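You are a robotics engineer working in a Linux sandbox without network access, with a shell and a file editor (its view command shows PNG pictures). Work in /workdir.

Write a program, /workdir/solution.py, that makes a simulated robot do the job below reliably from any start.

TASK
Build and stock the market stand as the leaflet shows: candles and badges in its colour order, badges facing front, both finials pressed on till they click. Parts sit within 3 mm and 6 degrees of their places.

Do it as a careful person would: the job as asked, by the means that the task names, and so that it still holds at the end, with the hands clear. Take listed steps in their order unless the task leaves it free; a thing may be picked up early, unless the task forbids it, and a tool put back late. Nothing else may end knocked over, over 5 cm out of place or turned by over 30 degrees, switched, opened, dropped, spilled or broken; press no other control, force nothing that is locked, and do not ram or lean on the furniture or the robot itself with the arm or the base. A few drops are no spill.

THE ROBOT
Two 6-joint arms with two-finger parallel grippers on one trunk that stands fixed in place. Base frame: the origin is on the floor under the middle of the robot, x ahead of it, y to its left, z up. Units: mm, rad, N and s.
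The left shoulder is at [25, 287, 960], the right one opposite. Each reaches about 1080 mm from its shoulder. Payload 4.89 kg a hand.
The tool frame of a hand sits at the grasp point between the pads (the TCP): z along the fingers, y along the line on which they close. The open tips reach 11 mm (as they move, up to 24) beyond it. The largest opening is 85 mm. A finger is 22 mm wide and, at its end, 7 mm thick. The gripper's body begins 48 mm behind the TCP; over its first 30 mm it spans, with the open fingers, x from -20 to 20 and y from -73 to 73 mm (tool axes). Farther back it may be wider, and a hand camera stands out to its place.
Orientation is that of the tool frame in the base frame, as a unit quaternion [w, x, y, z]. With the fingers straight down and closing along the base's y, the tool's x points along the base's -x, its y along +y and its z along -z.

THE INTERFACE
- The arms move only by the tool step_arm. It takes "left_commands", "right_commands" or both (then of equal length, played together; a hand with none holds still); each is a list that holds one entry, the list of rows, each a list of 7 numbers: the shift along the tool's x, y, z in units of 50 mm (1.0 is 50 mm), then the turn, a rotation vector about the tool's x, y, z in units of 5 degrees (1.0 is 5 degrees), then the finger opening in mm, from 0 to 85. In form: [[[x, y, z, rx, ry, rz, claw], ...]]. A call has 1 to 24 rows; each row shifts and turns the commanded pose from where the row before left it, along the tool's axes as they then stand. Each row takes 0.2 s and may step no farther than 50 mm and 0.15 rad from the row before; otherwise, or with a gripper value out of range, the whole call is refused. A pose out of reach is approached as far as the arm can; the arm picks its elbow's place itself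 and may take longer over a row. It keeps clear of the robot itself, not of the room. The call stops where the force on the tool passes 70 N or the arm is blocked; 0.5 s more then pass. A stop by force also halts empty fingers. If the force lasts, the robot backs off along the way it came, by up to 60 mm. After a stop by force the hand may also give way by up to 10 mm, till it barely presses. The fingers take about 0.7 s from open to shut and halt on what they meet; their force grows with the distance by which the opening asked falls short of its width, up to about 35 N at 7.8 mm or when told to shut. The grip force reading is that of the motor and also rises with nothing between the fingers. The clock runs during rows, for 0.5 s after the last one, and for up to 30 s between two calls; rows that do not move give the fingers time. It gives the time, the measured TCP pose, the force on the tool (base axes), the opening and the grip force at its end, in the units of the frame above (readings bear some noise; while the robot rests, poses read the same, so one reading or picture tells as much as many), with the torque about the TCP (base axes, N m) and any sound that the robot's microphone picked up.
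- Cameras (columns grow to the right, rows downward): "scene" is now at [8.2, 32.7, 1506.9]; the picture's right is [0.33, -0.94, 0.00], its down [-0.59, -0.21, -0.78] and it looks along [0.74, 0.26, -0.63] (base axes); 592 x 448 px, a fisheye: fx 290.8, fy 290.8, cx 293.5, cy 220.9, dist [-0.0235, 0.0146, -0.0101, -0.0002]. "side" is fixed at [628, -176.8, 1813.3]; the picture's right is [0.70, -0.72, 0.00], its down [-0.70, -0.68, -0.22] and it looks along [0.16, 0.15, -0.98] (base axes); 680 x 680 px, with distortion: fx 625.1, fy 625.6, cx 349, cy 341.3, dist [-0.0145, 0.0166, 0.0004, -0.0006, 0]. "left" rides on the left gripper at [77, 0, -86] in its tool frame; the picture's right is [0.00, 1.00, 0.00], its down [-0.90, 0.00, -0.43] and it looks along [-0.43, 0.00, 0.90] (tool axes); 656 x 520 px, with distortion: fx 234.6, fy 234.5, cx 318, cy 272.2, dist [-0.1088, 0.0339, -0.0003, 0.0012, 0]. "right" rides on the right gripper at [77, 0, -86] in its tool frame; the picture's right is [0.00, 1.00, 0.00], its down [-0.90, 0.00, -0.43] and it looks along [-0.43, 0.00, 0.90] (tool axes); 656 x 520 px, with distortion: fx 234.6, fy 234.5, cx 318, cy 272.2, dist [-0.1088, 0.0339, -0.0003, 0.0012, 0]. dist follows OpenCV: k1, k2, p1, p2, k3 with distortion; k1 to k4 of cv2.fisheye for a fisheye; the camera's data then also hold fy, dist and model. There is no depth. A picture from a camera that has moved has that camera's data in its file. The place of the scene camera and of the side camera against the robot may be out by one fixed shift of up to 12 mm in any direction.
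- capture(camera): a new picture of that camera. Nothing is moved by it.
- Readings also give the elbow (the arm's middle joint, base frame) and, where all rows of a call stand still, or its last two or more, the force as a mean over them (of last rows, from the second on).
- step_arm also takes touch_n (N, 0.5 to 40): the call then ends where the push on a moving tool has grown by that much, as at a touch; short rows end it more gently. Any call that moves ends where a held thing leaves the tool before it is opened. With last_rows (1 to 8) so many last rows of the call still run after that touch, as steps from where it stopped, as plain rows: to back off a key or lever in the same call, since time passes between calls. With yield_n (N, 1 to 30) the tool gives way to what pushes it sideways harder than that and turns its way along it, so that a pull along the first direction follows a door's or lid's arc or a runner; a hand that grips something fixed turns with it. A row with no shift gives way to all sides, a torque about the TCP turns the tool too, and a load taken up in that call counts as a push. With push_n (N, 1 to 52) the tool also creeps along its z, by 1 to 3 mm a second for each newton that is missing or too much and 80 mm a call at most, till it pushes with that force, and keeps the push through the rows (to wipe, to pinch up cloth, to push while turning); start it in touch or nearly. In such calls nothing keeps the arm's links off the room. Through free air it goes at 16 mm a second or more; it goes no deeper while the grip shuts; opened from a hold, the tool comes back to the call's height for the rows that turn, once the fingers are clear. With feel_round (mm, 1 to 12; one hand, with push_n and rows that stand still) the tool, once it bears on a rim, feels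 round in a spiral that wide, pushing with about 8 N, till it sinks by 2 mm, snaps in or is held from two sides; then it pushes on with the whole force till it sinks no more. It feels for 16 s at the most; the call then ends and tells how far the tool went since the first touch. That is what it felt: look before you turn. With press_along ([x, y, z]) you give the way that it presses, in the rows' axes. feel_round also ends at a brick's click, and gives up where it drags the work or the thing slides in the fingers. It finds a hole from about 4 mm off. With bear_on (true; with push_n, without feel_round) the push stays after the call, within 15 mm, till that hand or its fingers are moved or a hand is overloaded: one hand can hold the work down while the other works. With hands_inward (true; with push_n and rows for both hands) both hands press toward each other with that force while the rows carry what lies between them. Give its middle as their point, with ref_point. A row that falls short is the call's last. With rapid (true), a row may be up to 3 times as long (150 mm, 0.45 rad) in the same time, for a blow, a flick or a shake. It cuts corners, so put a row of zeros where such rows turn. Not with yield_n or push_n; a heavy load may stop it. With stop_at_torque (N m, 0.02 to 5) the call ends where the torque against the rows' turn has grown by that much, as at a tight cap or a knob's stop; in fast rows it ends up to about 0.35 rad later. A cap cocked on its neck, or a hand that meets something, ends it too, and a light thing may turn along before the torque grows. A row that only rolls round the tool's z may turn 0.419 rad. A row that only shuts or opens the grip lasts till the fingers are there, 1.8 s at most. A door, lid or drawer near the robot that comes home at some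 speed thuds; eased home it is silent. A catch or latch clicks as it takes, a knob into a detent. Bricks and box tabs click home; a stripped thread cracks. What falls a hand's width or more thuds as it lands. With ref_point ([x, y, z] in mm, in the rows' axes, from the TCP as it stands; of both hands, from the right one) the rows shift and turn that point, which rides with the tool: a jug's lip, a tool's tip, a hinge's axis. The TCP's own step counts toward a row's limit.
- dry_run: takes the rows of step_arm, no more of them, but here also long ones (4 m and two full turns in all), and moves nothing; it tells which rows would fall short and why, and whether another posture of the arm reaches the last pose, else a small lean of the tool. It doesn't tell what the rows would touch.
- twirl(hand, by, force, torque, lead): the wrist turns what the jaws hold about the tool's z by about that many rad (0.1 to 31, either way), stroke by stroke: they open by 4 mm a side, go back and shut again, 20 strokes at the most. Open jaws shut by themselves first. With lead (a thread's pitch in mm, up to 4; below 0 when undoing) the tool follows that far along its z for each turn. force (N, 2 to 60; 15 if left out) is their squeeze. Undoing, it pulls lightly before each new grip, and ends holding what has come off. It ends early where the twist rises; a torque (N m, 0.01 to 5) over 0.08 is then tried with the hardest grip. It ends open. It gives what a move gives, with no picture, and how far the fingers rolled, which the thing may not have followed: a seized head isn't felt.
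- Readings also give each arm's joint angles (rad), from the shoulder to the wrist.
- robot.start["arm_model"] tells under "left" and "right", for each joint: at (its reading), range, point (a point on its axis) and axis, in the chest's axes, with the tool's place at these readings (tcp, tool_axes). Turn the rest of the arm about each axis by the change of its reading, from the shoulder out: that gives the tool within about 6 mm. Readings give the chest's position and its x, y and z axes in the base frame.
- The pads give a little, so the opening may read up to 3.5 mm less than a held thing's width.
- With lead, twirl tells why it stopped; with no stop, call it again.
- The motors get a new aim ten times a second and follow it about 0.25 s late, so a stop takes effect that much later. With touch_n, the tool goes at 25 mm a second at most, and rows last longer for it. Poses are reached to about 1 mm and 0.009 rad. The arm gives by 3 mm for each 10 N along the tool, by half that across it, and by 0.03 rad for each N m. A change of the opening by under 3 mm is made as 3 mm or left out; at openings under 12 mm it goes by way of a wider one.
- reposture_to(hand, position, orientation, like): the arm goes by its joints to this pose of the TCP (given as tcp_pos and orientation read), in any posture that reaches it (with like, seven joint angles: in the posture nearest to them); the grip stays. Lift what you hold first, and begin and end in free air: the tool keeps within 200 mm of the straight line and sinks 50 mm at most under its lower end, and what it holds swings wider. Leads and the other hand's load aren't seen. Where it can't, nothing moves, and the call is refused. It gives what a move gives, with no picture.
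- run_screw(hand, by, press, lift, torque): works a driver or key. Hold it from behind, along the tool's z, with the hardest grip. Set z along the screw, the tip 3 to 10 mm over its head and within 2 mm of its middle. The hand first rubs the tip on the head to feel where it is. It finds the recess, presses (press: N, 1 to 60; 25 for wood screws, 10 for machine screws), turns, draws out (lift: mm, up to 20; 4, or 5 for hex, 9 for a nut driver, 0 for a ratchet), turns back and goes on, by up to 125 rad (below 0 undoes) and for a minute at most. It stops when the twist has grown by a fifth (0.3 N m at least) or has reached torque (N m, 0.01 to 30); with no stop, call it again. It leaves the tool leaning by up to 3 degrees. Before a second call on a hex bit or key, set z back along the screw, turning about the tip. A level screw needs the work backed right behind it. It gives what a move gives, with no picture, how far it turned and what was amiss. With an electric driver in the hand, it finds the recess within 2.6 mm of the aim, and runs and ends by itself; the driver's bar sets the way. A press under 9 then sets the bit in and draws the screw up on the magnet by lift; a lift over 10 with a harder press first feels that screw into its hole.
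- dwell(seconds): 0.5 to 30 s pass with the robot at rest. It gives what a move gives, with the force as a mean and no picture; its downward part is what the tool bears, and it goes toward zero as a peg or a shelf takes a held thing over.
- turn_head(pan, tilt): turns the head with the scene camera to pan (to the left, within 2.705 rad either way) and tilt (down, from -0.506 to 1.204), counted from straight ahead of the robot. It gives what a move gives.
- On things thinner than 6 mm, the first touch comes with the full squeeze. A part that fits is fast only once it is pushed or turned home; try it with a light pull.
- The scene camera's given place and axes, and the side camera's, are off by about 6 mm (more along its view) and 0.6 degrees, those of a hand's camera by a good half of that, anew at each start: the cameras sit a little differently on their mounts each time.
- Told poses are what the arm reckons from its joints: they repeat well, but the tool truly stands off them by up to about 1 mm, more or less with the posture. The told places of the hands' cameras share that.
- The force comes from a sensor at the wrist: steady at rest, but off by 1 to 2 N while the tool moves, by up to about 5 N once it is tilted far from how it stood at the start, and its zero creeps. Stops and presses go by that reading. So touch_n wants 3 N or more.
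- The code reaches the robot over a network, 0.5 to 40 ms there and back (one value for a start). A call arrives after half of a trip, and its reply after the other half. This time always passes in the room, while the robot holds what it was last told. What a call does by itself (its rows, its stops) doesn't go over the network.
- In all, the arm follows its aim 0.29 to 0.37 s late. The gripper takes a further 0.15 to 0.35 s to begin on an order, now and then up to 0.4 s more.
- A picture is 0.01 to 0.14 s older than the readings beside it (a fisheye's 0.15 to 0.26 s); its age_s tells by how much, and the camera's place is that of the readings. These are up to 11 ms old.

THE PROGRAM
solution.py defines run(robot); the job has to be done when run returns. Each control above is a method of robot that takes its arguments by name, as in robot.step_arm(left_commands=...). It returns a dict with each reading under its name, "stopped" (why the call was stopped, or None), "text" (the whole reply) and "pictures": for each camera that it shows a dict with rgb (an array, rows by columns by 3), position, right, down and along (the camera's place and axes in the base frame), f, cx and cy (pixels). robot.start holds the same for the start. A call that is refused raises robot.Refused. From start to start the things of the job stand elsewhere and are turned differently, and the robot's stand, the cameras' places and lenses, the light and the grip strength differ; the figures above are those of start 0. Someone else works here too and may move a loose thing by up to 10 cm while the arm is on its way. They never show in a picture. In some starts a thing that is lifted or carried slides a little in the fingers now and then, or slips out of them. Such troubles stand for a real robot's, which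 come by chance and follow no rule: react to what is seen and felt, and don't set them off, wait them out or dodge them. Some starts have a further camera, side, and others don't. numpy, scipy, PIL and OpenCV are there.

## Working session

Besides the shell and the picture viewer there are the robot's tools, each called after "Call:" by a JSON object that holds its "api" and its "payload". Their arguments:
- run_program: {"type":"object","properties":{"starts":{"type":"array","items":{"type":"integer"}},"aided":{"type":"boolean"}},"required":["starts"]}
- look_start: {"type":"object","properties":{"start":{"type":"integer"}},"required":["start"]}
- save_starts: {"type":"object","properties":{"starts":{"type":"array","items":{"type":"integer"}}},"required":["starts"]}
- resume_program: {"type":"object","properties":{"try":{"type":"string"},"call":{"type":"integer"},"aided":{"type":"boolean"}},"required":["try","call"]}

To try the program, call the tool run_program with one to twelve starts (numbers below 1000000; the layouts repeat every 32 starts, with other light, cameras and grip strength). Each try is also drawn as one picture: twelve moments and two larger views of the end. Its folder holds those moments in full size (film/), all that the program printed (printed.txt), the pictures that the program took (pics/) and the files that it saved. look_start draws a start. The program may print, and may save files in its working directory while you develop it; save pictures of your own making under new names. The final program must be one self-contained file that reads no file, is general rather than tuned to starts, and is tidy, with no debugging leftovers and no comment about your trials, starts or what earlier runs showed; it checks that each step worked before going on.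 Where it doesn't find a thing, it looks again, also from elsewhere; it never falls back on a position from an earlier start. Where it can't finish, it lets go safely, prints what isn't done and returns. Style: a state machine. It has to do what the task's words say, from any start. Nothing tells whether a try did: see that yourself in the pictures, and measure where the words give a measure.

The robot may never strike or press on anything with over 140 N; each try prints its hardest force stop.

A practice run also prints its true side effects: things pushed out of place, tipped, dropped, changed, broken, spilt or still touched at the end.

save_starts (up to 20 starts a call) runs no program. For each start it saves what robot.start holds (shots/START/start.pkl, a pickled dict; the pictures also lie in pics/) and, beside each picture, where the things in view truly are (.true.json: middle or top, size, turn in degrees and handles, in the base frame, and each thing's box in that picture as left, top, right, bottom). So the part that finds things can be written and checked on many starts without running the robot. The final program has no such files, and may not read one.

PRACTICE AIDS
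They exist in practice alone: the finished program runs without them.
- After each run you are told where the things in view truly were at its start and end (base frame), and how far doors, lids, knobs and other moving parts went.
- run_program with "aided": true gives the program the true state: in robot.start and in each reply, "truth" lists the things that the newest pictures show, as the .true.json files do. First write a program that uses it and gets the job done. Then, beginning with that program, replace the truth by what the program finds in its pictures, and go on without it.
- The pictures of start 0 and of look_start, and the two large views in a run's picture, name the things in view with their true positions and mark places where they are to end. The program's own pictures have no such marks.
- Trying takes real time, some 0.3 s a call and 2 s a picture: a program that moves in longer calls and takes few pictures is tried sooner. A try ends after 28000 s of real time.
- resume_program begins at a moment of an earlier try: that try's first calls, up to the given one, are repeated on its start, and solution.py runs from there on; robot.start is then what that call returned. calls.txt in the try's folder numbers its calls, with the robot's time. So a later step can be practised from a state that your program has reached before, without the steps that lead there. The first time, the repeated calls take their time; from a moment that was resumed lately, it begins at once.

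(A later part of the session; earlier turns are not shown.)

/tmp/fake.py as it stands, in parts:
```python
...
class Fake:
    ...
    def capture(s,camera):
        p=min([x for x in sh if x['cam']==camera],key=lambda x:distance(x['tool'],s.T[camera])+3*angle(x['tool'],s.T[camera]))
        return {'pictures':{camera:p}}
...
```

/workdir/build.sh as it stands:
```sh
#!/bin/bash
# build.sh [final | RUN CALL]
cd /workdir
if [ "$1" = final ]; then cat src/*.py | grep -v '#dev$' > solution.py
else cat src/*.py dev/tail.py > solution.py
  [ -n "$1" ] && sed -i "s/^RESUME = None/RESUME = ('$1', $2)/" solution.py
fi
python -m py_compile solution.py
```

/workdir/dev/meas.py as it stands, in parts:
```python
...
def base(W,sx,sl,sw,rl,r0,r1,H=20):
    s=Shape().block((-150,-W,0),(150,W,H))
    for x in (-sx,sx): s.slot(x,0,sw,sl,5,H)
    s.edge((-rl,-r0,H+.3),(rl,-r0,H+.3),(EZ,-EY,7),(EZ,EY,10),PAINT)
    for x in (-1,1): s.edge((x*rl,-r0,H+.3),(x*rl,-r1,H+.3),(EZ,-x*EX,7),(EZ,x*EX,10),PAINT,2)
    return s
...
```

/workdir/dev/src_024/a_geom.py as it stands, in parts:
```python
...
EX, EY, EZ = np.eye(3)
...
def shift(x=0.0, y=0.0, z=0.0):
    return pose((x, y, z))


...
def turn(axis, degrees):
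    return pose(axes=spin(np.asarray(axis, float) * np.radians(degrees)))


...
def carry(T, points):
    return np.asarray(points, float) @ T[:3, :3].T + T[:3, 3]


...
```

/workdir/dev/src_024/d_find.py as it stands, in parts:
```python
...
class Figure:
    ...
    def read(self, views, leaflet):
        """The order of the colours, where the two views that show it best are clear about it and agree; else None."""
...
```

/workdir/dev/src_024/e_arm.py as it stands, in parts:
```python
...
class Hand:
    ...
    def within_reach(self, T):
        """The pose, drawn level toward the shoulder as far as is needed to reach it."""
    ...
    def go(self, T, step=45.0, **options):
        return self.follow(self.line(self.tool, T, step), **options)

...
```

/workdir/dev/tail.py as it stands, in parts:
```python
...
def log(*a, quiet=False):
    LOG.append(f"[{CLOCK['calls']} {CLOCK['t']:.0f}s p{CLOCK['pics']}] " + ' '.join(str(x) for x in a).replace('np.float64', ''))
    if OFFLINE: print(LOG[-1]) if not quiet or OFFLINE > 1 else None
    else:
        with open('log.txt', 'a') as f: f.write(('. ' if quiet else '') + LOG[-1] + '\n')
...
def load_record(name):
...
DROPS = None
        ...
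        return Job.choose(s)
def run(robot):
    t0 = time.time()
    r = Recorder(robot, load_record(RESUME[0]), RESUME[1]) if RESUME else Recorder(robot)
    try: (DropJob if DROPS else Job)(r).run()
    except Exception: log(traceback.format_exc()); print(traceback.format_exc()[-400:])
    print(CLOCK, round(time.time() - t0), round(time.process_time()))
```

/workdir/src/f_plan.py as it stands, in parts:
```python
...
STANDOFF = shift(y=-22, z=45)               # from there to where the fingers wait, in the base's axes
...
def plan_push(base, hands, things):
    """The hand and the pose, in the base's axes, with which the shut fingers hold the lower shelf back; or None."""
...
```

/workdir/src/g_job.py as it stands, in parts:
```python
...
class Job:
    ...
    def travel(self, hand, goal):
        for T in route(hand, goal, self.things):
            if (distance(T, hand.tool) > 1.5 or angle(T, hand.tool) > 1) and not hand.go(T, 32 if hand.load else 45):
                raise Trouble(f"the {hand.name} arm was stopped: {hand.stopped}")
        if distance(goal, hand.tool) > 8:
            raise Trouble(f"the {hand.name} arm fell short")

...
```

```bash
cd /workdir && python - <<'EOF'
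s=open('dev/tail.py').read()
s=s.replace('''def run(robot):
    t0''','''def measure(J, robot):
    found = plan_push(J.base, J.hands, J.things)
    if not found or not all(s.part for s in J.steps): return
    hand, push = found; B = J.base.pose; hand.claw = 0.0
    J.travel(hand, hand.within_reach(B @ shift(-50, -15) @ STANDOFF @ push))
    hand.go(hand.within_reach(B @ shift(-50, -22, -48) @ push), 8.0)
    NOM={'stepped side':[(-125,0,58),(125,0,58)],'badge shelf':[(0,30,98)],'candle shelf':[(0,-30,62)],'sign post':[(-100,30,156.5),(100,30,156.5)],'stall sign':[(0,30,192)],
         'badge card':[(44*i-66,28,123) for i in range(4)],'stall candle':[(54*i-81,-30,62.5) for i in range(4)]}
    acc = {}; tilts = {}
    for k in range(16):
        hand.go(hand.within_reach(B @ shift(-50 + 0.9 * k, -14 + 1.3 * k, -48) @ push), 0.5)
        for cam in ('scene', hand.name):
            t = robot.capture(camera=cam)['truth']; b = next((x for x in t if 'base' in x['name']), None)
            if b and len(t) >= 13: break
        if not b: continue
        for x in t:
            if x['name'] in NOM:
                p = carry(turn(EZ, -b['yaw']), np.array(x['centre']) - b['centre']) + (0, -1, 10)
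                q = min(NOM[x['name']], key=lambda q: np.linalg.norm(p - q)); acc.setdefault(x['name'], {}).setdefault(q[0], []).append(p - q)
                tilts[x['name']] = max(tilts.get(x['name'], 0), x['tilt'])
    print('MEASURE', '; '.join(n + ' ' + ' '.join('%.1f,%.1f' % tuple(np.mean(v, 0)[:2]) for _, v in sorted(d.items())) for n, d in acc.items()),
          'WORST %.2f' % max(np.linalg.norm(np.mean(v, 0)[:2]) for d in acc.values() for v in d.values() if len(v) > 5), {k: v for k, v in tilts.items() if v})
    hand.go(hand.within_reach(B @ shift(-50, -15) @ STANDOFF @ push))
def run(robot):
    t0''')
s=s.replace('''    try: (DropJob if DROPS else Job)(r).run()
''','''    try:
        J = (DropJob if DROPS else Job)(r); J.run()
        if 'truth' in robot.start: measure(J, robot)
''')
open('dev/tail.py','w').write(s)
EOF
./build.sh; df -h /workdir | tail -1
```

```text
/dev/vda        252G   15G   67G  19% /
```

Call:
{"api": "run_program", "payload": {"starts": [204,208,201,212,213,214,215,216,217,218,219,224], "aided": true}}

```text
start 204: the program ran to its end; ended at 897 s after 628 calls; force stops 0; side effects: none; picture: runs/027_start204/film.png
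truly, at the start (base frame, mm): stall stand base middle [771.0, 106.0, 750.0], turned -121.0 degrees; stepped side middle [900.0, -240.0, 794.0], turned -90.0 degrees; stepped side middle [900.0, -295.0, 794.0], turned -90.0 degrees; badge shelf middle [800.0, 390.0, 762.0], turned 0.0 degrees; candle shelf middle [800.0, 480.0, 762.0], turned 0.0 degrees; badge card middle [707.0, -176.0, 772.0], turned -90.0 degrees; badge card middle [707.0, -292.0, 772.0], turned -90.0 degrees; badge card middle [707.0, -118.0, 772.0], turned -90.0 degrees; badge card middle [707.0, -234.0, 772.0], turned -90.0 degrees; stall candle middle [775.0, -234.0, 786.0], turned -90.0 degrees; stall candle middle [775.0, -118.0, 786.0], turned -90.0 degrees; stall candle middle [775.0, -292.0, 786.0], turned -90.0 degrees; stall candle middle [775.0, -176.0, 786.0], turned -90.0 degrees; sign post middle [945.0, -115.0, 809.0], turned -90.0 degrees; sign post middle [945.0, -175.0, 809.0], turned -90.0 degrees; stall sign middle [693.0, 316.0, 773.0], turned 7.0 degrees
truly, at the end (base frame, mm): stall stand base middle [700.0, 101.0, 750.0], turned -96.0 degrees; stepped side middle [688.0, -23.0, 798.0], turned -96.0 degrees; stepped side middle [713.0, 225.0, 798.0], turned -96.0 degrees; badge shelf middle [730.0, 98.0, 838.0], turned -96.0 degrees; candle shelf middle [670.0, 104.0, 802.0], turned -96.0 degrees; badge card middle [733.0, 164.0, 863.0], turned -96.0 degrees; badge card middle [728.0, 120.0, 863.0], turned -96.0 degrees; badge card middle [724.0, 76.0, 863.0], turned -96.0 degrees; badge card middle [720.0, 32.0, 863.0], turned -96.0 degrees; stall candle middle [677.0, 184.0, 802.0], turned -81.0 degrees; stall candle middle [672.0, 131.0, 802.0], turned -81.0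 degrees; stall candle middle [667.0, 76.0, 802.0], turned -65.0 degrees; stall candle middle [661.0, 23.0, 802.0], turned -95.0 degrees; sign post middle [720.0, -2.0, 896.0], turned -51.0 degrees; sign post middle [740.0, 197.0, 896.0], turned -65.0 degrees; stall sign middle [731.0, 98.0, 932.0], turned -96.0 degrees
The leaflet shows the badges blue, orange, purple, green and the candles yellow, purple, green, red.
before left [-1. 10. -0.] [0.3 0.7 0.6]
pushed None [ 0.3 -3.6  0.9] [ 0.4 -1.7  0.5]
The stand is built and stocked.
MEASURE stepped side 0.2,-0.5 0.2,-0.4; badge shelf 0.1,-0.9; candle shelf 0.5,-0.9; badge card -0.2,-2.8 0.8,-2.8 0.7,-2.8 0.7,-2.7; stall candle 0.6,-1.9 0.6,-2.1 1.3,-1.4 1.3,-1.5; sign post 0.5,-0.8 0.3,-0.9; stall sign 0.5,-0.3 WORST 2.94 {'badge card': 5, 'stall candle': 2}
{'calls': 612, 't': 897.0, 'pics': 123} 1670 95

start 208: the program ran to its end; ended at 983 s after 691 calls; force stops 0; side effects: none; picture: runs/027_start208/film.png
truly, at the start (base frame, mm): stall stand base middle [822.0, 106.0, 750.0], turned 178.0 degrees; stepped side middle [950.0, -190.0, 794.0], turned -90.0 degrees; stepped side middle [950.0, -245.0, 794.0], turned -90.0 degrees; badge shelf middle [850.0, 440.0, 762.0], turned 0.0 degrees; candle shelf middle [793.0, 538.0, 762.0], turned -177.0 degrees; badge card middle [757.0, -126.0, 772.0], turned -90.0 degrees; badge card middle [757.0, -242.0, 772.0], turned -90.0 degrees; badge card middle [757.0, -68.0, 772.0], turned -90.0 degrees; badge card middle [757.0, -184.0, 772.0], turned -90.0 degrees; stall candle middle [825.0, -184.0, 786.0], turned -90.0 degrees; stall candle middle [825.0, -68.0, 786.0], turned -90.0 degrees; stall candle middle [825.0, -242.0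, 786.0], turned -90.0 degrees; stall candle middle [825.0, -126.0, 786.0], turned -90.0 degrees; sign post middle [995.0, -65.0, 809.0], turned -90.0 degrees; sign post middle [995.0, -125.0, 809.0], turned -90.0 degrees; stall sign middle [850.0, 365.0, 774.0], turned 0.0 degrees
truly, at the end (base frame, mm): stall stand base middle [723.0, 125.0, 750.0], turned -93.0 degrees; stepped side middle [716.0, 0.0, 798.0], turned -93.0 degrees; stepped side middle [731.0, 250.0, 798.0], turned -93.0 degrees; badge shelf middle [753.0, 123.0, 838.0], turned -93.0 degrees; candle shelf middle [693.0, 126.0, 802.0], turned 87.0 degrees; badge card middle [753.0, 189.0, 863.0], turned -93.0 degrees; badge card middle [750.0, 144.0, 863.0], turned -93.0 degrees; badge card middle [747.0, 100.0, 863.0], turned -93.0 degrees; badge card middle [745.0, 57.0, 863.0], turned -93.0 degrees; stall candle middle [696.0, 207.0, 802.0], turned -78.0 degrees; stall candle middle [694.0, 153.0, 802.0], turned -78.0 degrees; stall candle middle [691.0, 99.0, 802.0], turned -64.0 degrees; stall candle middle [687.0, 46.0, 802.0], turned -79.0 degrees; sign post middle [747.0, 23.0, 896.0], turned -78.0 degrees; sign post middle [758.0, 222.0, 896.0], turned -47.0 degrees; stall sign middle [753.0, 122.0, 932.0], turned -93.0 degrees
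The leaflet shows the badges blue, orange, purple, green and the candles yellow, purple, green, red.
brown side: the side is not where it was
before left [ 1. 10. -0.] [ 0.4 -0.7 -0.1]
pushed stopped in row 9 (left hand): the force on the tool changed by as much as was asked; the commanded pose now lies on the row's line, as far along as the tool got [ 1.  -2.5 -0.7] [ 0.3 -1.6 -0.2]
The stand is built and stocked.
MEASURE stepped side 0.2,-0.5 0.1,-0.6; badge shelf 0.6,-0.9; candle shelf 0.4,-0.9; badge card 0.2,-2.9 1.1,-2.9 1.1,-2.9 1.0,-3.0; stall candle 0.4,-1.9 0.4,-1.6 0.7,-1.5 0.3,-1.7; sign post 0.8,-1.3 0.9,-1.1; stall sign 1.3,-0.9 WORST 3.12 {'badge card': 5, 'stall candle': 2}
{'calls': 675, 't': 982.8, 'pics': 134} 1861 123

start 201: the program ran to its end; ended at 938 s after 639 calls; force stops 0; side effects: none; picture: runs/027_start201/film.png
truly, at the start (base frame, mm): stall stand base middle [722.0, 107.0, 750.0], turned 170.0 degrees; stepped side middle [889.0, -303.0, 794.0], turned -93.0 degrees; stepped side middle [887.0, -358.0, 794.0], turned -93.0 degrees; badge shelf middle [800.0, 340.0, 762.0], turned 0.0 degrees; candle shelf middle [800.0, 430.0, 762.0], turned 0.0 degrees; badge card middle [700.0, -229.0, 772.0], turned -93.0 degrees; badge card middle [694.0, -345.0, 772.0], turned -93.0 degrees; badge card middle [703.0, -171.0, 772.0], turned -93.0 degrees; badge card middle [697.0, -287.0, 772.0], turned -93.0 degrees; stall candle middle [765.0, -291.0, 786.0], turned -93.0 degrees; stall candle middle [771.0, -175.0, 786.0], turned -93.0 degrees; stall candle middle [762.0, -349.0, 786.0], turned -93.0 degrees; stall candle middle [768.0, -233.0, 786.0], turned -93.0 degrees; sign post middle [941.0, -181.0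, 809.0], turned -93.0 degrees; sign post middle [938.0, -241.0, 809.0], turned -93.0 degrees; stall sign middle [793.0, 274.0, 774.0], turned -6.0 degrees
truly, at the end (base frame, mm): stall stand base middle [768.0, 43.0, 750.0], turned -105.0 degrees; stepped side middle [801.0, 163.0, 798.0], turned -106.0 degrees; stepped side middle [735.0, -78.0, 798.0], turned -105.0 degrees; badge shelf middle [796.0, 35.0, 838.0], turned -105.0 degrees; candle shelf middle [738.0, 50.0, 802.0], turned -105.0 degrees; badge card middle [810.0, 99.0, 863.0], turned -105.0 degrees; badge card middle [798.0, 56.0, 863.0], turned -105.0 degrees; badge card middle [787.0, 14.0, 863.0], turned -105.0 degrees; badge card middle [775.0, -28.0, 863.0], turned -105.0 degrees; stall candle middle [759.0, 128.0, 802.0], turned -100.0 degrees; stall candle middle [745.0, 77.0, 802.0], turned -74.0 degrees; stall candle middle [731.0, 25.0, 802.0], turned -76.0 degrees; stall candle middle [716.0, -28.0, 802.0], turned -76.0 degrees; sign post middle [770.0, -62.0, 896.0], turned -61.0 degrees; sign post middle [823.0, 131.0, 896.0], turned -60.0 degrees; stall sign middle [796.0, 34.0, 932.0], turned -105.0 degrees
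The leaflet shows the badges blue, orange, purple, green and the candles yellow, purple, green, red.
before left [-10.  10.   0.] [-0.2 -0.2  0.1]
pushed None [-0.1 -3.   0. ] [ 0.7 -0.8 -0.3]
The stand is built and stocked.
MEASURE stepped side 0.3,-0.7 0.2,-0.6; badge shelf 0.3,-1.1; candle shelf 0.8,-1.1; badge card 0.0,-2.8 0.9,-3.0 0.7,-2.8 0.7,-2.9; stall candle 1.3,-1.8 0.2,-1.6 0.5,-1.6 1.4,-1.6; sign post 0.3,-1.1 0.7,-0.9; stall sign 0.6,-0.9 WORST 3.11 {'badge card': 5, 'stall candle': 2}
{'calls': 623, 't': 937.7, 'pics': 122} 1793 104

start 212: the program ran to its end; ended at 894 s after 606 calls; force stops 0; side effects: none; picture: runs/027_start212/film.png
truly, at the start (base frame, mm): stall stand base middle [799.0, 25.0, 750.0], turned -30.0 degrees; stepped side middle [950.0, -290.0, 794.0], turned -90.0 degrees; stepped side middle [950.0, -345.0, 794.0], turned -90.0 degrees; badge shelf middle [898.0, 330.0, 762.0], turned 3.0 degrees; candle shelf middle [850.0, 430.0, 762.0], turned 0.0 degrees; badge card middle [757.0, -226.0, 772.0], turned -90.0 degrees; badge card middle [757.0, -342.0, 772.0], turned -90.0 degrees; badge card middle [757.0, -168.0, 772.0], turned -90.0 degrees; badge card middle [757.0, -284.0, 772.0], turned -90.0 degrees; stall candle middle [825.0, -284.0, 786.0], turned -90.0 degrees; stall candle middle [825.0, -168.0, 786.0], turned -90.0 degrees; stall candle middle [825.0, -342.0, 786.0], turned -90.0 degrees; stall candle middle [825.0, -226.0, 786.0], turned -90.0 degrees; sign post middle [995.0, -165.0, 809.0], turned -90.0 degrees; sign post middle [995.0, -225.0, 809.0], turned -90.0 degrees; stall sign middle [850.0, 265.0, 774.0], turned 0.0 degrees
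truly, at the end (base frame, mm): stall stand base middle [813.0, 39.0, 750.0], turned -35.0 degrees; stepped side middle [710.0, 110.0, 798.0], turned -35.0 degrees; stepped side middle [916.0, -32.0, 798.0], turned -35.0 degrees; badge shelf middle [830.0, 63.0, 838.0], turned -35.0 degrees; candle shelf middle [796.0, 14.0, 802.0], turned -35.0 degrees; badge card middle [774.0, 98.0, 863.0], turned -35.0 degrees; badge card middle [810.0, 73.0, 863.0], turned -35.0 degrees; badge card middle [846.0, 48.0, 863.0], turned -35.0 degrees; badge card middle [882.0, 23.0, 863.0], turned -35.0 degrees; stall candle middle [729.0, 60.0, 802.0], turned -62.0 degrees; stall candle middle [774.0, 30.0, 802.0], turned -35.0 degrees; stall candle middle [818.0, -2.0, 802.0], turned -34.0 degrees; stall candle middle [861.0, -32.0, 802.0], turned -50.0 degrees; sign post middle [913.0, 6.0, 896.0], turned -95.0 degrees; sign post middle [748.0, 120.0, 896.0], turned -94.0 degrees; stall sign middle [830.0, 63.0, 932.0], turned -35.0 degrees
The leaflet shows the badges blue, orange, purple, green and the candles yellow, purple, green, red.
before right [60. 10. -0.] [-0.1 -0.2  0.7]
pushed None [ 0.3 -4.   0.3] [ 0.3 -1.8 -0. ]
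The stand is built and stocked.
MEASURE stepped side 0.2,-0.9 0.1,-0.4; badge shelf 0.3,-1.0; candle shelf 0.3,-0.9; badge card 0.1,-3.0 -0.2,-2.8 -0.3,-2.8 -0.3,-2.8; stall candle -0.1,-1.3 -0.0,-0.5 0.5,-1.2 -0.6,-1.6; sign post 0.2,-1.3 0.3,-1.0; stall sign 0.2,-1.0 WORST 2.97 {'badge card': 5, 'stall candle': 1}
{'calls': 590, 't': 894.0, 'pics': 118} 1691 99

start 213: the program ran to its end; ended at 1559 s after 921 calls; force stops 0; side effects: none; picture: runs/027_start213/film.png
truly, at the start (base frame, mm): stall stand base middle [771.0, 76.0, 750.0], turned -19.0 degrees; stepped side middle [913.0, -292.0, 794.0], turned -89.0 degrees; stepped side middle [914.0, -347.0, 794.0], turned -89.0 degrees; badge shelf middle [800.0, 340.0, 762.0], turned 0.0 degrees; candle shelf middle [740.0, 435.0, 761.0], turned -6.0 degrees; badge card middle [720.0, -230.0, 772.0], turned -89.0 degrees; badge card middle [722.0, -346.0, 772.0], turned -89.0 degrees; badge card middle [719.0, -172.0, 772.0], turned -89.0 degrees; badge card middle [721.0, -288.0, 772.0], turned -89.0 degrees; stall candle middle [788.0, -287.0, 786.0], turned -89.0 degrees; stall candle middle [787.0, -171.0, 786.0], turned -89.0 degrees; stall candle middle [789.0, -345.0, 786.0], turned -89.0 degrees; stall candle middle [788.0, -229.0, 786.0], turned -89.0 degrees; sign post middle [957.0, -166.0, 809.0], turned -89.0 degrees; sign post middle [957.0, -226.0, 809.0], turned -89.0 degrees; stall sign middle [800.0, 265.0, 774.0], turned 0.0 degrees
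truly, at the end (base frame, mm): stall stand base middle [751.0, -20.0, 750.0], turned -8.0 degrees; stepped side middle [628.0, -2.0, 798.0], turned -8.0 degrees; stepped side middle [875.0, -37.0, 798.0], turned -8.0 degrees; badge shelf middle [756.0, 10.0, 838.0], turned -8.0 degrees; candle shelf middle [748.0, -50.0, 802.0], turned -8.0 degrees; badge card middle [689.0, 16.0, 863.0], turned -8.0 degrees; badge card middle [734.0, 9.0, 863.0], turned -8.0 degrees; badge card middle [777.0, 3.0, 863.0], turned -8.0 degrees; badge card middle [820.0, -3.0, 863.0], turned -8.0 degrees; stall candle middle [668.0, -39.0, 802.0], turned -38.0 degrees; stall candle middle [721.0, -47.0, 803.0], turned -8.0 degrees; stall candle middle [775.0, -54.0, 802.0], turned -8.0 degrees; stall candle middle [828.0, -62.0, 803.0], turned -8.0 degrees; sign post middle [657.0, 24.0, 896.0], turned -83.0 degrees; sign post middle [1033.0, -238.0, 754.0], turned -107.0 degrees; stall sign middle [800.0, 265.0, 774.0], turned 0.0 degrees
The leaflet shows the badges blue, orange, purple, green and the candles yellow, purple, green, red.
descend: the base is not where it was
amber post: the part slipped out of the fingers
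amber post: the part is not to be seen
amber post: no grip reaches both the part and its place
amber post: the part is not to be seen
amber post: the part is not to be seen
amber post: the part is not to be seen
amber post: no grip reaches both the part and its place
amber post: the part is not to be seen
amber post: the part is not to be seen
amber post: the part is not to be seen
amber post: the part is not to be seen
amber post: no grip reaches both the part and its place
Not done: amber post, cream sign, red finial, red finial
{'calls': 921, 't': 1559.0, 'pics': 247} 2930 829

start 214: the program ran to its end; ended at 1108 s after 784 calls; force stops 0; side effects: none; picture: runs/027_start214/film.png
truly, at the start (base frame, mm): stall stand base middle [754.0, 39.0, 750.0], turned 2.0 degrees; stepped side middle [880.0, -298.0, 794.0], turned -91.0 degrees; stepped side middle [878.0, -353.0, 794.0], turned -91.0 degrees; badge shelf middle [802.0, 329.0, 762.0], turned -1.0 degrees; candle shelf middle [804.0, 419.0, 762.0], turned -1.0 degrees; badge card middle [688.0, -230.0, 772.0], turned -91.0 degrees; badge card middle [686.0, -346.0, 772.0], turned -91.0 degrees; badge card middle [690.0, -172.0, 772.0], turned -91.0 degrees; badge card middle [687.0, -288.0, 772.0], turned -91.0 degrees; stall candle middle [755.0, -289.0, 786.0], turned -91.0 degrees; stall candle middle [757.0, -173.0, 786.0], turned -91.0 degrees; stall candle middle [754.0, -347.0, 786.0], turned -91.0 degrees; stall candle middle [756.0, -231.0, 786.0], turned -91.0 degrees; sign post middle [927.0, -174.0, 809.0], turned -91.0 degrees; sign post middle [926.0, -234.0, 809.0], turned -91.0 degrees; stall sign middle [800.0, 254.0, 774.0], turned -1.0 degrees
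truly, at the end (base frame, mm): stall stand base middle [758.0, 58.0, 750.0], turned -2.0 degrees; stepped side middle [633.0, 63.0, 798.0], turned -3.0 degrees; stepped side middle [883.0, 53.0, 798.0], turned -3.0 degrees; badge shelf middle [760.0, 87.0, 838.0], turned -2.0 degrees; candle shelf middle [756.0, 27.0, 802.0], turned -2.0 degrees; badge card middle [694.0, 86.0, 863.0], turned -2.0 degrees; badge card middle [737.0, 85.0, 863.0], turned -2.0 degrees; badge card middle [781.0, 83.0, 863.0], turned -2.0 degrees; badge card middle [825.0, 81.0, 863.0], turned -2.0 degrees; stall candle middle [675.0, 30.0, 802.0], turned -31.0 degrees; stall candle middle [729.0, 29.0, 802.0], turned -2.0 degrees; stall candle middle [783.0, 26.0, 802.0], turned -32.0 degrees; stall candle middle [837.0, 24.0, 802.0], turned -31.0 degrees; sign post middle [860.0, 83.0, 896.0], turned -79.0 degrees; sign post middle [660.0, 92.0, 896.0], turned -137.0 degrees; stall sign middle [760.0, 88.0, 932.0], turned -2.0 degrees
The leaflet shows the badges blue, orange, purple, green and the candles yellow, purple, green, red.
green candle: the part does not go in
cream sign: the part does not go in
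before right [92. 10.  0.] [ 0.4 -0.   1.2]
pushed None [ 1.1 -4.3  0.7] [-0.  -1.7 -0.1]
The stand is built and stocked.
MEASURE stepped side 0.1,-0.8 -0.0,-0.6; badge shelf 0.5,-1.1; candle shelf -0.3,-1.1; badge card 0.0,-2.9 -0.1,-2.8 -0.1,-2.7 -0.1,-2.9; stall candle -0.8,-1.9 -1.0,-1.0 -1.0,-1.2 -1.1,-1.3; sign post 0.2,-1.2 0.8,-0.7; stall sign 0.6,-0.7 WORST 2.91 {'badge card': 5, 'stall candle': 2}
{'calls': 768, 't': 1108.0, 'pics': 132} 2300 114

start 215: the program ran to its end; ended at 922 s after 611 calls; force stops 0; side effects: none; picture: runs/027_start215/film.png
truly, at the start (base frame, mm): stall stand base middle [792.0, -112.0, 750.0], turned 9.0 degrees; stepped side middle [896.0, -403.0, 794.0], turned -92.0 degrees; stepped side middle [894.0, -458.0, 794.0], turned -92.0 degrees; badge shelf middle [736.0, 226.0, 761.0], turned -5.0 degrees; candle shelf middle [800.0, 330.0, 762.0], turned 0.0 degrees; badge card middle [706.0, -333.0, 772.0], turned -92.0 degrees; badge card middle [702.0, -449.0, 772.0], turned -92.0 degrees; badge card middle [707.0, -275.0, 772.0], turned -92.0 degrees; badge card middle [704.0, -391.0, 772.0], turned -92.0 degrees; stall candle middle [771.0, -393.0, 786.0], turned -92.0 degrees; stall candle middle [775.0, -277.0, 786.0], turned -92.0 degrees; stall candle middle [770.0, -451.0, 786.0], turned -92.0 degrees; stall candle middle [773.0, -335.0, 786.0], turned -92.0 degrees; sign post middle [945.0, -280.0, 809.0], turned -92.0 degrees; sign post middle [943.0, -340.0, 809.0], turned -92.0 degrees; stall sign middle [800.0, 165.0, 774.0], turned 0.0 degrees
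truly, at the end (base frame, mm): stall stand base middle [792.0, -94.0, 750.0], turned 3.0 degrees; stepped side middle [668.0, -101.0, 798.0], turned 3.0 degrees; stepped side middle [917.0, -86.0, 798.0], turned 3.0 degrees; badge shelf middle [791.0, -64.0, 838.0], turned 3.0 degrees; candle shelf middle [795.0, -124.0, 802.0], turned 3.0 degrees; badge card middle [726.0, -72.0, 863.0], turned 3.0 degrees; badge card middle [769.0, -69.0, 863.0], turned 3.0 degrees; badge card middle [813.0, -67.0, 863.0], turned 3.0 degrees; badge card middle [857.0, -64.0, 863.0], turned 3.0 degrees; stall candle middle [715.0, -129.0, 802.0], turned -26.0 degrees; stall candle middle [767.0, -126.0, 802.0], turned 4.0 degrees; stall candle middle [822.0, -123.0, 802.0], turned 19.0 degrees; stall candle middle [875.0, -120.0, 802.0], turned -26.0 degrees; sign post middle [891.0, -58.0, 896.0], turned -72.0 degrees; sign post middle [691.0, -70.0, 896.0], turned -132.0 degrees; stall sign middle [791.0, -64.0, 932.0], turned 4.0 degrees
The leaflet shows the badges blue, orange, purple, green and the candles yellow, purple, green, red.
red finial: the finial is not where it was
before right [99. 10. -0.] [ 0.3 -0.4 -0.6]
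pushed None [-0.1 -3.7 -0.4] [-0.5 -1.2 -0.5]
The stand is built and stocked.
MEASURE stepped side 0.3,-0.3 0.2,-0.7; badge shelf 0.4,-0.9; candle shelf 0.4,-0.6; badge card 0.6,-2.7 0.0,-2.8 -0.1,-2.7 0.2,-2.8; stall candle 1.1,-1.5 0.2,-1.0 0.4,-1.5 -0.3,-1.6; sign post 0.4,-0.9 0.5,-1.4; stall sign 0.6,-1.0 WORST 2.84 {'badge card': 5, 'stall candle': 2}
{'calls': 595, 't': 922.0, 'pics': 126} 1713 122

start 216: the program ran to its end; ended at 931 s after 641 calls; force stops 0; side effects: none; picture: runs/027_start216/film.png
truly, at the start (base frame, mm): stall stand base middle [752.0, 62.0, 750.0], turned 167.0 degrees; stepped side middle [900.0, -240.0, 794.0], turned -90.0 degrees; stepped side middle [900.0, -295.0, 794.0], turned -90.0 degrees; badge shelf middle [780.0, 358.0, 762.0], turned -18.0 degrees; candle shelf middle [807.0, 444.0, 762.0], turned -18.0 degrees; badge card middle [707.0, -176.0, 772.0], turned -90.0 degrees; badge card middle [707.0, -292.0, 772.0], turned -90.0 degrees; badge card middle [707.0, -118.0, 772.0], turned -90.0 degrees; badge card middle [707.0, -234.0, 772.0], turned -90.0 degrees; stall candle middle [775.0, -234.0, 786.0], turned -90.0 degrees; stall candle middle [775.0, -118.0, 786.0], turned -90.0 degrees; stall candle middle [775.0, -292.0, 786.0], turned -90.0 degrees; stall candle middle [775.0, -176.0, 786.0], turned -90.0 degrees; sign post middle [945.0, -115.0, 809.0], turned -90.0 degrees; sign post middle [945.0, -175.0, 809.0], turned -90.0 degrees; stall sign middle [757.0, 287.0, 774.0], turned -18.0 degrees
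truly, at the end (base frame, mm): stall stand base middle [729.0, 77.0, 750.0], turned -98.0 degrees; stepped side middle [712.0, -46.0, 798.0], turned -98.0 degrees; stepped side middle [748.0, 201.0, 798.0], turned -98.0 degrees; badge shelf middle [759.0, 73.0, 838.0], turned -98.0 degrees; candle shelf middle [700.0, 82.0, 802.0], turned -98.0 degrees; badge card middle [765.0, 138.0, 863.0], turned -98.0 degrees; badge card middle [758.0, 95.0, 863.0], turned -98.0 degrees; badge card middle [752.0, 51.0, 863.0], turned -98.0 degrees; badge card middle [746.0, 8.0, 863.0], turned -98.0 degrees; stall candle middle [710.0, 162.0, 802.0], turned -83.0 degrees; stall candle middle [703.0, 108.0, 802.0], turned -83.0 degrees; stall candle middle [696.0, 55.0, 802.0], turned -83.0 degrees; stall candle middle [687.0, 1.0, 802.0], turned -98.0 degrees; sign post middle [745.0, -26.0, 896.0], turned -83.0 degrees; sign post middle [773.0, 172.0, 896.0], turned -53.0 degrees; stall sign middle [759.0, 73.0, 932.0], turned -98.0 degrees
The leaflet shows the badges blue, orange, purple, green and the candles yellow, purple, green, red.
brown side: the side is not where it was
before left [-4. 10.  0.] [ 0.2 -0.3  0.1]
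pushed None [ 0.8 -3.2  0.1] [-0.3 -0.6  0.4]
The stand is built and stocked.
MEASURE stepped side -0.3,-0.3 -0.3,-0.6; badge shelf -0.4,-0.8; candle shelf -0.5,-0.7; badge card 0.2,-2.7 0.1,-2.6 0.1,-2.7 0.2,-2.6; stall candle -0.8,-1.8 0.3,-0.9 -0.8,-0.9 0.1,-1.4; sign post -0.6,-0.9 -0.0,-0.5; stall sign -0.6,-0.5 WORST 2.75 {'badge card': 5, 'stall candle': 2}
{'calls': 625, 't': 930.9, 'pics': 125} 1769 123

start 217: the program ran to its end; ended at 1335 s after 821 calls; force stops 1, the hardest at 70 N; side effects: none; picture: runs/027_start217/film.png
truly, at the start (base frame, mm): stall stand base middle [739.0, 122.0, 750.0], turned 142.0 degrees; stepped side middle [900.0, -240.0, 794.0], turned -90.0 degrees; stepped side middle [900.0, -295.0, 794.0], turned -90.0 degrees; badge shelf middle [800.0, 390.0, 762.0], turned 0.0 degrees; candle shelf middle [800.0, 480.0, 762.0], turned 0.0 degrees; badge card middle [707.0, -176.0, 772.0], turned -90.0 degrees; badge card middle [707.0, -292.0, 772.0], turned -90.0 degrees; badge card middle [707.0, -118.0, 772.0], turned -90.0 degrees; badge card middle [707.0, -234.0, 772.0], turned -90.0 degrees; stall candle middle [775.0, -234.0, 786.0], turned -90.0 degrees; stall candle middle [775.0, -118.0, 786.0], turned -90.0 degrees; stall candle middle [775.0, -292.0, 786.0], turned -90.0 degrees; stall candle middle [775.0, -176.0, 786.0], turned -90.0 degrees; sign post middle [945.0, -115.0, 809.0], turned -90.0 degrees; sign post middle [945.0, -175.0, 809.0], turned -90.0 degrees; stall sign middle [800.0, 315.0, 774.0], turned 0.0 degrees
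truly, at the end (base frame, mm): stall stand base middle [710.0, 84.0, 750.0], turned -91.0 degrees; stepped side middle [708.0, -41.0, 798.0], turned -91.0 degrees; stepped side middle [713.0, 209.0, 798.0], turned -91.0 degrees; badge shelf middle [740.0, 84.0, 838.0], turned -91.0 degrees; candle shelf middle [680.0, 85.0, 802.0], turned -91.0 degrees; badge card middle [738.0, 150.0, 863.0], turned -91.0 degrees; badge card middle [737.0, 105.0, 863.0], turned -91.0 degrees; badge card middle [736.0, 61.0, 863.0], turned -91.0 degrees; badge card middle [735.0, 17.0, 863.0], turned -91.0 degrees; stall candle middle [681.0, 165.0, 802.0], turned -65.0 degrees; stall candle middle [680.0, 112.0, 802.0], turned -76.0 degrees; stall candle middle [679.0, 58.0, 802.0], turned -61.0 degrees; stall candle middle [678.0, 3.0, 802.0], turned -91.0 degrees; sign post middle [738.0, -17.0, 896.0], turned -46.0 degrees; sign post middle [743.0, 183.0, 896.0], turned -46.0 degrees; stall sign middle [740.0, 83.0, 932.0], turned -91.0 degrees
The leaflet shows the badges blue, orange, purple, green and the candles yellow, purple, green, red.
descend: the base is not where it was
cream sign: the part slipped out of the fingers
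red finial: the part slipped out of the fingers
red finial: the part slipped out of the fingers
before left [ 4. 10. -0.] [ 1.2 -0.7 -0.1]
pushed None [ 1.5 -6.2  1.5] [-0.2 -1.5  0.4]
The stand is built and stocked.
MEASURE stepped side 0.1,-0.7 -0.0,-0.5; badge shelf -0.0,-1.0; candle shelf 0.3,-1.0; badge card -0.3,-2.7 0.8,-2.8 0.7,-2.7 0.7,-2.7; stall candle 0.8,-1.4 0.4,-1.8 0.1,-1.5 0.7,-1.5; sign post 0.3,-0.8 0.3,-0.8; stall sign 0.3,-0.9 WORST 2.87 {'badge card': 5, 'stall candle': 2}
{'calls': 805, 't': 1334.5, 'pics': 163} 2395 228

start 218: the program ran to its end; ended at 918 s after 621 calls; force stops 0; side effects: none; picture: runs/027_start218/film.png
truly, at the start (base frame, mm): stall stand base middle [891.0, 50.0, 750.0], turned -172.0 degrees; stepped side middle [984.0, -299.0, 794.0], turned -91.0 degrees; stepped side middle [982.0, -354.0, 794.0], turned -91.0 degrees; badge shelf middle [905.0, 337.0, 762.0], turned 3.0 degrees; candle shelf middle [900.0, 427.0, 762.0], turned 3.0 degrees; badge card middle [793.0, -231.0, 772.0], turned -91.0 degrees; badge card middle [790.0, -346.0, 772.0], turned -91.0 degrees; badge card middle [794.0, -173.0, 772.0], turned -91.0 degrees; badge card middle [791.0, -288.0, 772.0], turned -91.0 degrees; stall candle middle [859.0, -290.0, 786.0], turned -91.0 degrees; stall candle middle [862.0, -174.0, 786.0], turned -91.0 degrees; stall candle middle [858.0, -348.0, 786.0], turned -91.0 degrees; stall candle middle [860.0, -232.0, 786.0], turned -91.0 degrees; sign post middle [1032.0, -175.0, 809.0], turned -91.0 degrees; sign post middle [1030.0, -235.0, 809.0], turned -91.0 degrees; stall sign middle [859.0, 233.0, 772.0], turned -174.0 degrees
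truly, at the end (base frame, mm): stall stand base middle [791.0, 27.0, 750.0], turned -88.0 degrees; stepped side middle [787.0, 151.0, 798.0], turned -88.0 degrees; stepped side middle [795.0, -98.0, 798.0], turned -88.0 degrees; badge shelf middle [821.0, 27.0, 838.0], turned -88.0 degrees; candle shelf middle [761.0, 26.0, 802.0], turned -88.0 degrees; badge card middle [815.0, 92.0, 863.0], turned -88.0 degrees; badge card middle [816.0, 49.0, 863.0], turned -88.0 degrees; badge card middle [818.0, 5.0, 863.0], turned -88.0 degrees; badge card middle [819.0, -39.0, 863.0], turned -88.0 degrees; stall candle middle [757.0, 107.0, 802.0], turned -73.0 degrees; stall candle middle [759.0, 52.0, 802.0], turned -73.0 degrees; stall candle middle [761.0, -1.0, 802.0], turned -73.0 degrees; stall candle middle [763.0, -55.0, 802.0], turned -73.0 degrees; sign post middle [824.0, -73.0, 896.0], turned -73.0 degrees; sign post middle [818.0, 127.0, 896.0], turned -58.0 degrees; stall sign middle [821.0, 27.0, 932.0], turned 92.0 degrees
The leaflet shows the badges blue, orange, purple, green and the candles yellow, purple, green, red.
before right [ 6. 10.  0.] [0.4 0.1 0.8]
pushed None [ 0.1 -4.1  1.3] [ 0.3 -1.  -0.9]
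The stand is built and stocked.
MEASURE stepped side 0.2,-0.6 0.1,-0.6; badge shelf 0.5,-1.0; candle shelf 0.1,-0.8; badge card 1.1,-2.7 0.3,-2.6 0.9,-2.7 0.8,-2.9; stall candle -0.3,-2.0 0.5,-1.7 0.1,-1.7 -0.2,-1.6; sign post 0.5,-0.9 0.6,-0.7; stall sign 0.4,-0.6 WORST 2.99 {'badge card': 5, 'stall candle': 2}
{'calls': 605, 't': 918.4, 'pics': 117} 1734 102

start 219: the program ran to its end; ended at 966 s after 657 calls; force stops 0; side effects: none; picture: runs/027_start219/film.png
truly, at the start (base frame, mm): stall stand base middle [800.0, 54.0, 750.0], turned 172.0 degrees; stepped side middle [908.0, -244.0, 794.0], turned -90.0 degrees; stepped side middle [907.0, -299.0, 794.0], turned -90.0 degrees; badge shelf middle [756.0, 352.0, 762.0], turned 20.0 degrees; candle shelf middle [825.0, 459.0, 762.0], turned -164.0 degrees; badge card middle [715.0, -180.0, 772.0], turned -90.0 degrees; badge card middle [715.0, -296.0, 772.0], turned -90.0 degrees; badge card middle [715.0, -122.0, 772.0], turned -90.0 degrees; badge card middle [715.0, -238.0, 772.0], turned -90.0 degrees; stall candle middle [783.0, -238.0, 786.0], turned -90.0 degrees; stall candle middle [783.0, -122.0, 786.0], turned -90.0 degrees; stall candle middle [782.0, -296.0, 786.0], turned -90.0 degrees; stall candle middle [783.0, -180.0, 786.0], turned -90.0 degrees; sign post middle [953.0, -119.0, 809.0], turned -90.0 degrees; sign post middle [953.0, -179.0, 809.0], turned -90.0 degrees; stall sign middle [781.0, 282.0, 774.0], turned 20.0 degrees
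truly, at the end (base frame, mm): stall stand base middle [725.0, 64.0, 750.0], turned 138.0 degrees; stepped side middle [632.0, 147.0, 798.0], turned 138.0 degrees; stepped side middle [818.0, -20.0, 798.0], turned 138.0 degrees; badge shelf middle [705.0, 42.0, 838.0], turned -42.0 degrees; candle shelf middle [746.0, 86.0, 802.0], turned 138.0 degrees; badge card middle [757.0, 1.0, 863.0], turned 138.0 degrees; badge card middle [724.0, 30.0, 863.0], turned 138.0 degrees; badge card middle [691.0, 60.0, 863.0], turned 138.0 degrees; badge card middle [658.0, 89.0, 863.0], turned 138.0 degrees; stall candle middle [805.0, 32.0, 802.0], turned -30.0 degrees; stall candle middle [765.0, 68.0, 803.0], turned -41.0 degrees; stall candle middle [725.0, 103.0, 803.0], turned -40.0 degrees; stall candle middle [685.0, 138.0, 802.0], turned -57.0 degrees; sign post middle [631.0, 109.0, 896.0], turned -102.0 degrees; sign post middle [780.0, -24.0, 896.0], turned -146.0 degrees; stall sign middle [706.0, 42.0, 932.0], turned -42.0 degrees
The leaflet shows the badges blue, orange, purple, green and the candles yellow, purple, green, red.
before left [-127.   10.    0.] [-0.5 -0.2  0.2]
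pushed None [-0.6 -2.2 -0. ] [ 0.5 -1.6 -0.4]
The stand is built and stocked.
MEASURE stepped side 0.2,-0.5 -0.1,-0.5; badge shelf 0.4,-1.0; candle shelf -0.3,-0.3; badge card 1.0,-2.7 0.6,-2.8 0.9,-2.7 0.9,-2.6; stall candle 0.1,0.0 -0.1,0.2 -0.7,0.2 -1.4,0.9; sign post 0.5,-1.3 0.5,-1.1; stall sign 0.1,-1.7 WORST 2.90 {'badge card': 5, 'stall candle': 1}
{'calls': 641, 't': 965.5, 'pics': 122} 1785 102

start 224: the program ran to its end; ended at 898 s after 614 calls; force stops 0; side effects: none; picture: runs/027_start224/film.png
truly, at the start (base frame, mm): stall stand base middle [777.0, -14.0, 750.0], turned 99.0 degrees; stepped side middle [950.0, -340.0, 794.0], turned -90.0 degrees; stepped side middle [950.0, -395.0, 794.0], turned -90.0 degrees; badge shelf middle [847.0, 276.0, 762.0], turned -1.0 degrees; candle shelf middle [849.0, 366.0, 762.0], turned -1.0 degrees; badge card middle [757.0, -276.0, 772.0], turned -90.0 degrees; badge card middle [757.0, -392.0, 772.0], turned -90.0 degrees; badge card middle [757.0, -218.0, 772.0], turned -90.0 degrees; badge card middle [757.0, -334.0, 772.0], turned -90.0 degrees; stall candle middle [825.0, -334.0, 786.0], turned -90.0 degrees; stall candle middle [825.0, -218.0, 786.0], turned -90.0 degrees; stall candle middle [825.0, -392.0, 786.0], turned -90.0 degrees; stall candle middle [825.0, -276.0, 786.0], turned -90.0 degrees; sign post middle [995.0, -215.0, 809.0], turned -90.0 degrees; sign post middle [995.0, -275.0, 809.0], turned -90.0 degrees; stall sign middle [846.0, 201.0, 774.0], turned -1.0 degrees
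truly, at the end (base frame, mm): stall stand base middle [710.0, -7.0, 750.0], turned 79.0 degrees; stepped side middle [686.0, -130.0, 798.0], turned 79.0 degrees; stepped side middle [734.0, 116.0, 798.0], turned 79.0 degrees; badge shelf middle [681.0, -1.0, 838.0], turned -101.0 degrees; candle shelf middle [740.0, -12.0, 802.0], turned -101.0 degrees; badge card middle [672.0, -67.0, 863.0], turned 79.0 degrees; badge card middle [681.0, -23.0, 863.0], turned 79.0 degrees; badge card middle [689.0, 20.0, 863.0], turned 79.0 degrees; badge card middle [698.0, 63.0, 863.0], turned 79.0 degrees; stall candle middle [725.0, -92.0, 802.0], turned -99.0 degrees; stall candle middle [734.0, -38.0, 803.0], turned -101.0 degrees; stall candle middle [744.0, 14.0, 803.0], turned -86.0 degrees; stall candle middle [754.0, 67.0, 802.0], turned -102.0 degrees; sign post middle [700.0, 97.0, 896.0], turned -41.0 degrees; sign post middle [662.0, -99.0, 896.0], turned -85.0 degrees; stall sign middle [681.0, -1.0, 932.0], turned -101.0 degrees
The leaflet shows the badges blue, orange, purple, green and the candles yellow, purple, green, red.
before right [173.  -0.   0.] [ 0.6  0.2 -0.3]
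pushed None [-0.  -5.1 -0.2] [-0.1 -2.2 -0.2]
The stand is built and stocked.
MEASURE stepped side 0.2,-0.8 0.3,-0.6; badge shelf 0.5,-1.0; candle shelf 0.4,-0.7; badge card -0.1,-2.9 0.9,-2.9 0.8,-2.8 0.9,-2.8; stall candle 0.7,-0.3 1.1,-0.1 0.4,0.5 0.6,0.3; sign post 0.3,-0.9 0.1,-1.2; stall sign 0.0,-0.7 WORST 3.01 {'badge card': 5, 'stall candle': 1}
{'calls': 598, 't': 898.2, 'pics': 118} 1713 100
```

```bash
cd /workdir && cat > dev/tr.py <<'EOF'
exec(open('/workdir/dev/lib.py').read())
import sys
NOM={'stepped side':[(-125,0,58),(125,0,58)],'badge shelf':[(0,30,98)],'candle shelf':[(0,-30,62)],'sign post':[(-100,30,156.5),(100,30,156.5)],'stall sign':[(0,30,192)],
     'badge card':[(44*i-66,28,123) for i in range(4)],'stall candle':[(54*i-81,-30,62.5) for i in range(4)]}
def offs(t):
    b=next((x for x in t if 'base' in x['name']),None); o={n:[] for n in NOM}
    for x in t if b else ():
        if x['name'] in NOM:
            p=carry(turn(EZ,-b['yaw']),np.array(x['centre'])-b['centre'])+(0,-1,10)
            q=min(NOM[x['name']],key=lambda q:np.linalg.norm(p-q))
            if np.linalg.norm(p-q)<6: o[x['name']].append((p-q)[1])
    return np.array([np.mean(v) if v else np.nan for v in o.values()]), b and b['centre'][:2]
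A=[];B=[]
for run in sorted(glob.glob('/workdir/runs/'+sys.argv[1])):
    rec=load_record(run.split('/')[-1]); L=open(run+'/log.txt').read().split('\n')
    at=[int(l.split('[')[1].split()[0]) for l in L if 'state inspect' in l]
    if not at: continue
    caps=[i for i,r in enumerate(rec) if r.get('call')=='capture']
    a=offs(rec[max(i for i in caps if i<=at[-1])]['truth']); b=offs(rec[min(i for i in caps if i>at[-1])]['truth']); c=offs(rec[caps[-1]]['truth'])
    print(run[-3:],*a,'|',*b,'|',c[0]); A.append(a[0]);B.append(b[0])
print(list(NOM)); print(np.nanmean(A,0).round(2).tolist(),np.nanmean(B,0).round(2).tolist())
EOF
python dev/tr.py '027*'; grep -v '^\. ' runs/027_start217/log.txt | grep -n "slipped\|left the tool\|70\b\|passes\|heard" | cut -c1-220 | tail -30; grep -n "left the tool\|heard" runs/027_start213/log.txt | cut -c1-200
```

```text
201 [-1.  -0.6 -1.4 -0.5 -0.4 -2.6 -1.9] [751.0, 50.0] | [-0.  -0.4  0.7 -0.  -0.4 -2.  -0.3] [751.0, 50.0] | [-0.  -0.4  0.7 -0.  -0.4 -2.  -0.3]
204 [-0.5 -1.  -1.  -0.5  0.  -2.5 -2. ] [682.0, 105.0] | [ 0.   0.   0.   0.   1.  -2.  -0.2] [682.0, 105.0] | [ 0.   0.   0.   0.   1.  -2.  -0.2]
208 [-1.  -1.  -1.  -1.  -1.  -2.5 -1.8] [705.0, 130.0] | [-0.  -0.  -0.  -0.5 -0.  -2.5 -0.8] [705.0, 130.0] | [-0.  -0.  -0.  -0.5 -0.  -2.5 -0.8]
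212 [ 0.1  0.4  0.3  0.4  0.4 -1.5 -0.7] [799.0, 25.0] | [ 0.1  0.4  0.3  0.8  0.4 -1.2 -0.1] [799.0, 25.0] | [ 0.1  0.4  0.3  0.8  0.4 -1.2 -0.1]
214 [-0.5  0.  -1.   0.5  1.  -2.  -1.2] [754.0, 39.0] | [-0.   0.  -0.   0.5  1.  -1.5 -0.2] [754.0, 39.0] | [-0.   0.  -0.   0.5  1.  -1.5 -0.2]
215 [-0.4 -0.6 -1.4 -0.6 -0.7 -2.4 -1.9] [792.0, -112.0] | [ 0.1 -0.6  0.6 -0.6 -0.7 -1.9 -0.1] [792.0, -112.0] | [ 0.1 -0.6  0.6 -0.6 -0.7 -1.9 -0.1]
216 [-0.   0.1 -0.1  0.6  1.  -1.4 -0.8] [711.0, 83.0] | [ 0.5  1.1  0.9  1.1  1.  -0.9 -0.1] [711.0, 83.0] | [ 0.5  1.1  0.9  1.1  1.  -0.9 -0.1]
217 [ 0.   0.1 -1.1  0.6  0.1 -1.2 -1.6] [691.0, 88.0] | [ 0.   1.1  0.9  0.6  1.1 -1.2  0.2] [691.0, 88.0] | [ 0.   1.1  0.9  0.6  1.1 -1.2  0.2]
218 [ 0.5  0.1 -0.2  0.1  1.1 -1.4 -1.2] [772.0, 30.0] | [ 1.   1.1  0.8  1.1  1.1 -1.1 -0.2] [772.0, 30.0] | [ 1.   1.1  0.8  1.1  1.1 -1.1 -0.2]
219 [ 0.1 -0.4  0.6 -0.7 -1.  -2.1  1.1] [740.0, 75.0] | [ 0.1 -0.4  0.6 -0.7 -1.  -1.9  1.1] [740.0, 75.0] | [ 0.1 -0.4  0.6 -0.7 -1.  -1.9  1.1]
224 [-0.4  0.3 -0.1  0.3  0.3 -1.2  0.9] [729.0, -15.0] | [-0.4  0.3 -0.1  0.3  0.3 -1.2  0.9] [729.0, -15.0] | [-0.4  0.3 -0.1  0.3  0.3 -1.2  0.9]
['stepped side', 'badge shelf', 'candle shelf', 'sign post', 'stall sign', 'badge card', 'stall candle']
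[-0.28, -0.24, -0.58, -0.08, 0.06, -1.89, -0.99] [0.13, 0.23, 0.43, 0.23, 0.33, -1.6, 0.01]
24:[50 95s p14] > stopped in row 2 (left hand): the force on the tool passed its limit at 70 N (the readings are from after the stop); the commanded pose is now the measured one
59:[170 272s p40] verify [ 0.5  0.4 -0.1 -0.  -0.1 -0. ] (182, 202) 0.93
60:[170 272s p40] == teal badge shelf left [0. 8. 0.] 0.1 base
158:[470 699s p99] verify [ 0.   0.3 -0.4  0.2  0.1 -0. ] (107, 124) 0.87
159:[470 699s p99] == amber post right [ 0. 16.  0.] 0.4 base
170:[512 767s p107] > heard: thud | stopped in row 7 (left hand): the held thing left the tool; the commanded pose is now the measured one
171:[512 767s p107] TROUBLE bring the part slipped out of the fingers
189:[585 903s p121] > stopped in row 6 (right hand): the held thing left the tool; the commanded pose is now the measured one
190:[585 903s p121] TROUBLE bring the part slipped out of the fingers
203:[645 1017s p135] > heard: snap
208:[664 1048s p138] > heard: thud | stopped in row 8 (right hand): the held thing left the tool; the commanded pose is now the measured one
209:[664 1048s p138] TROUBLE show the part slipped out of the fingers
225:[762 1259s p158] > heard: snap
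357:[416 616s p89] > heard: thud | stopped in row 5 (right hand): the held thing left the tool; the commanded pose is now the measured one
```

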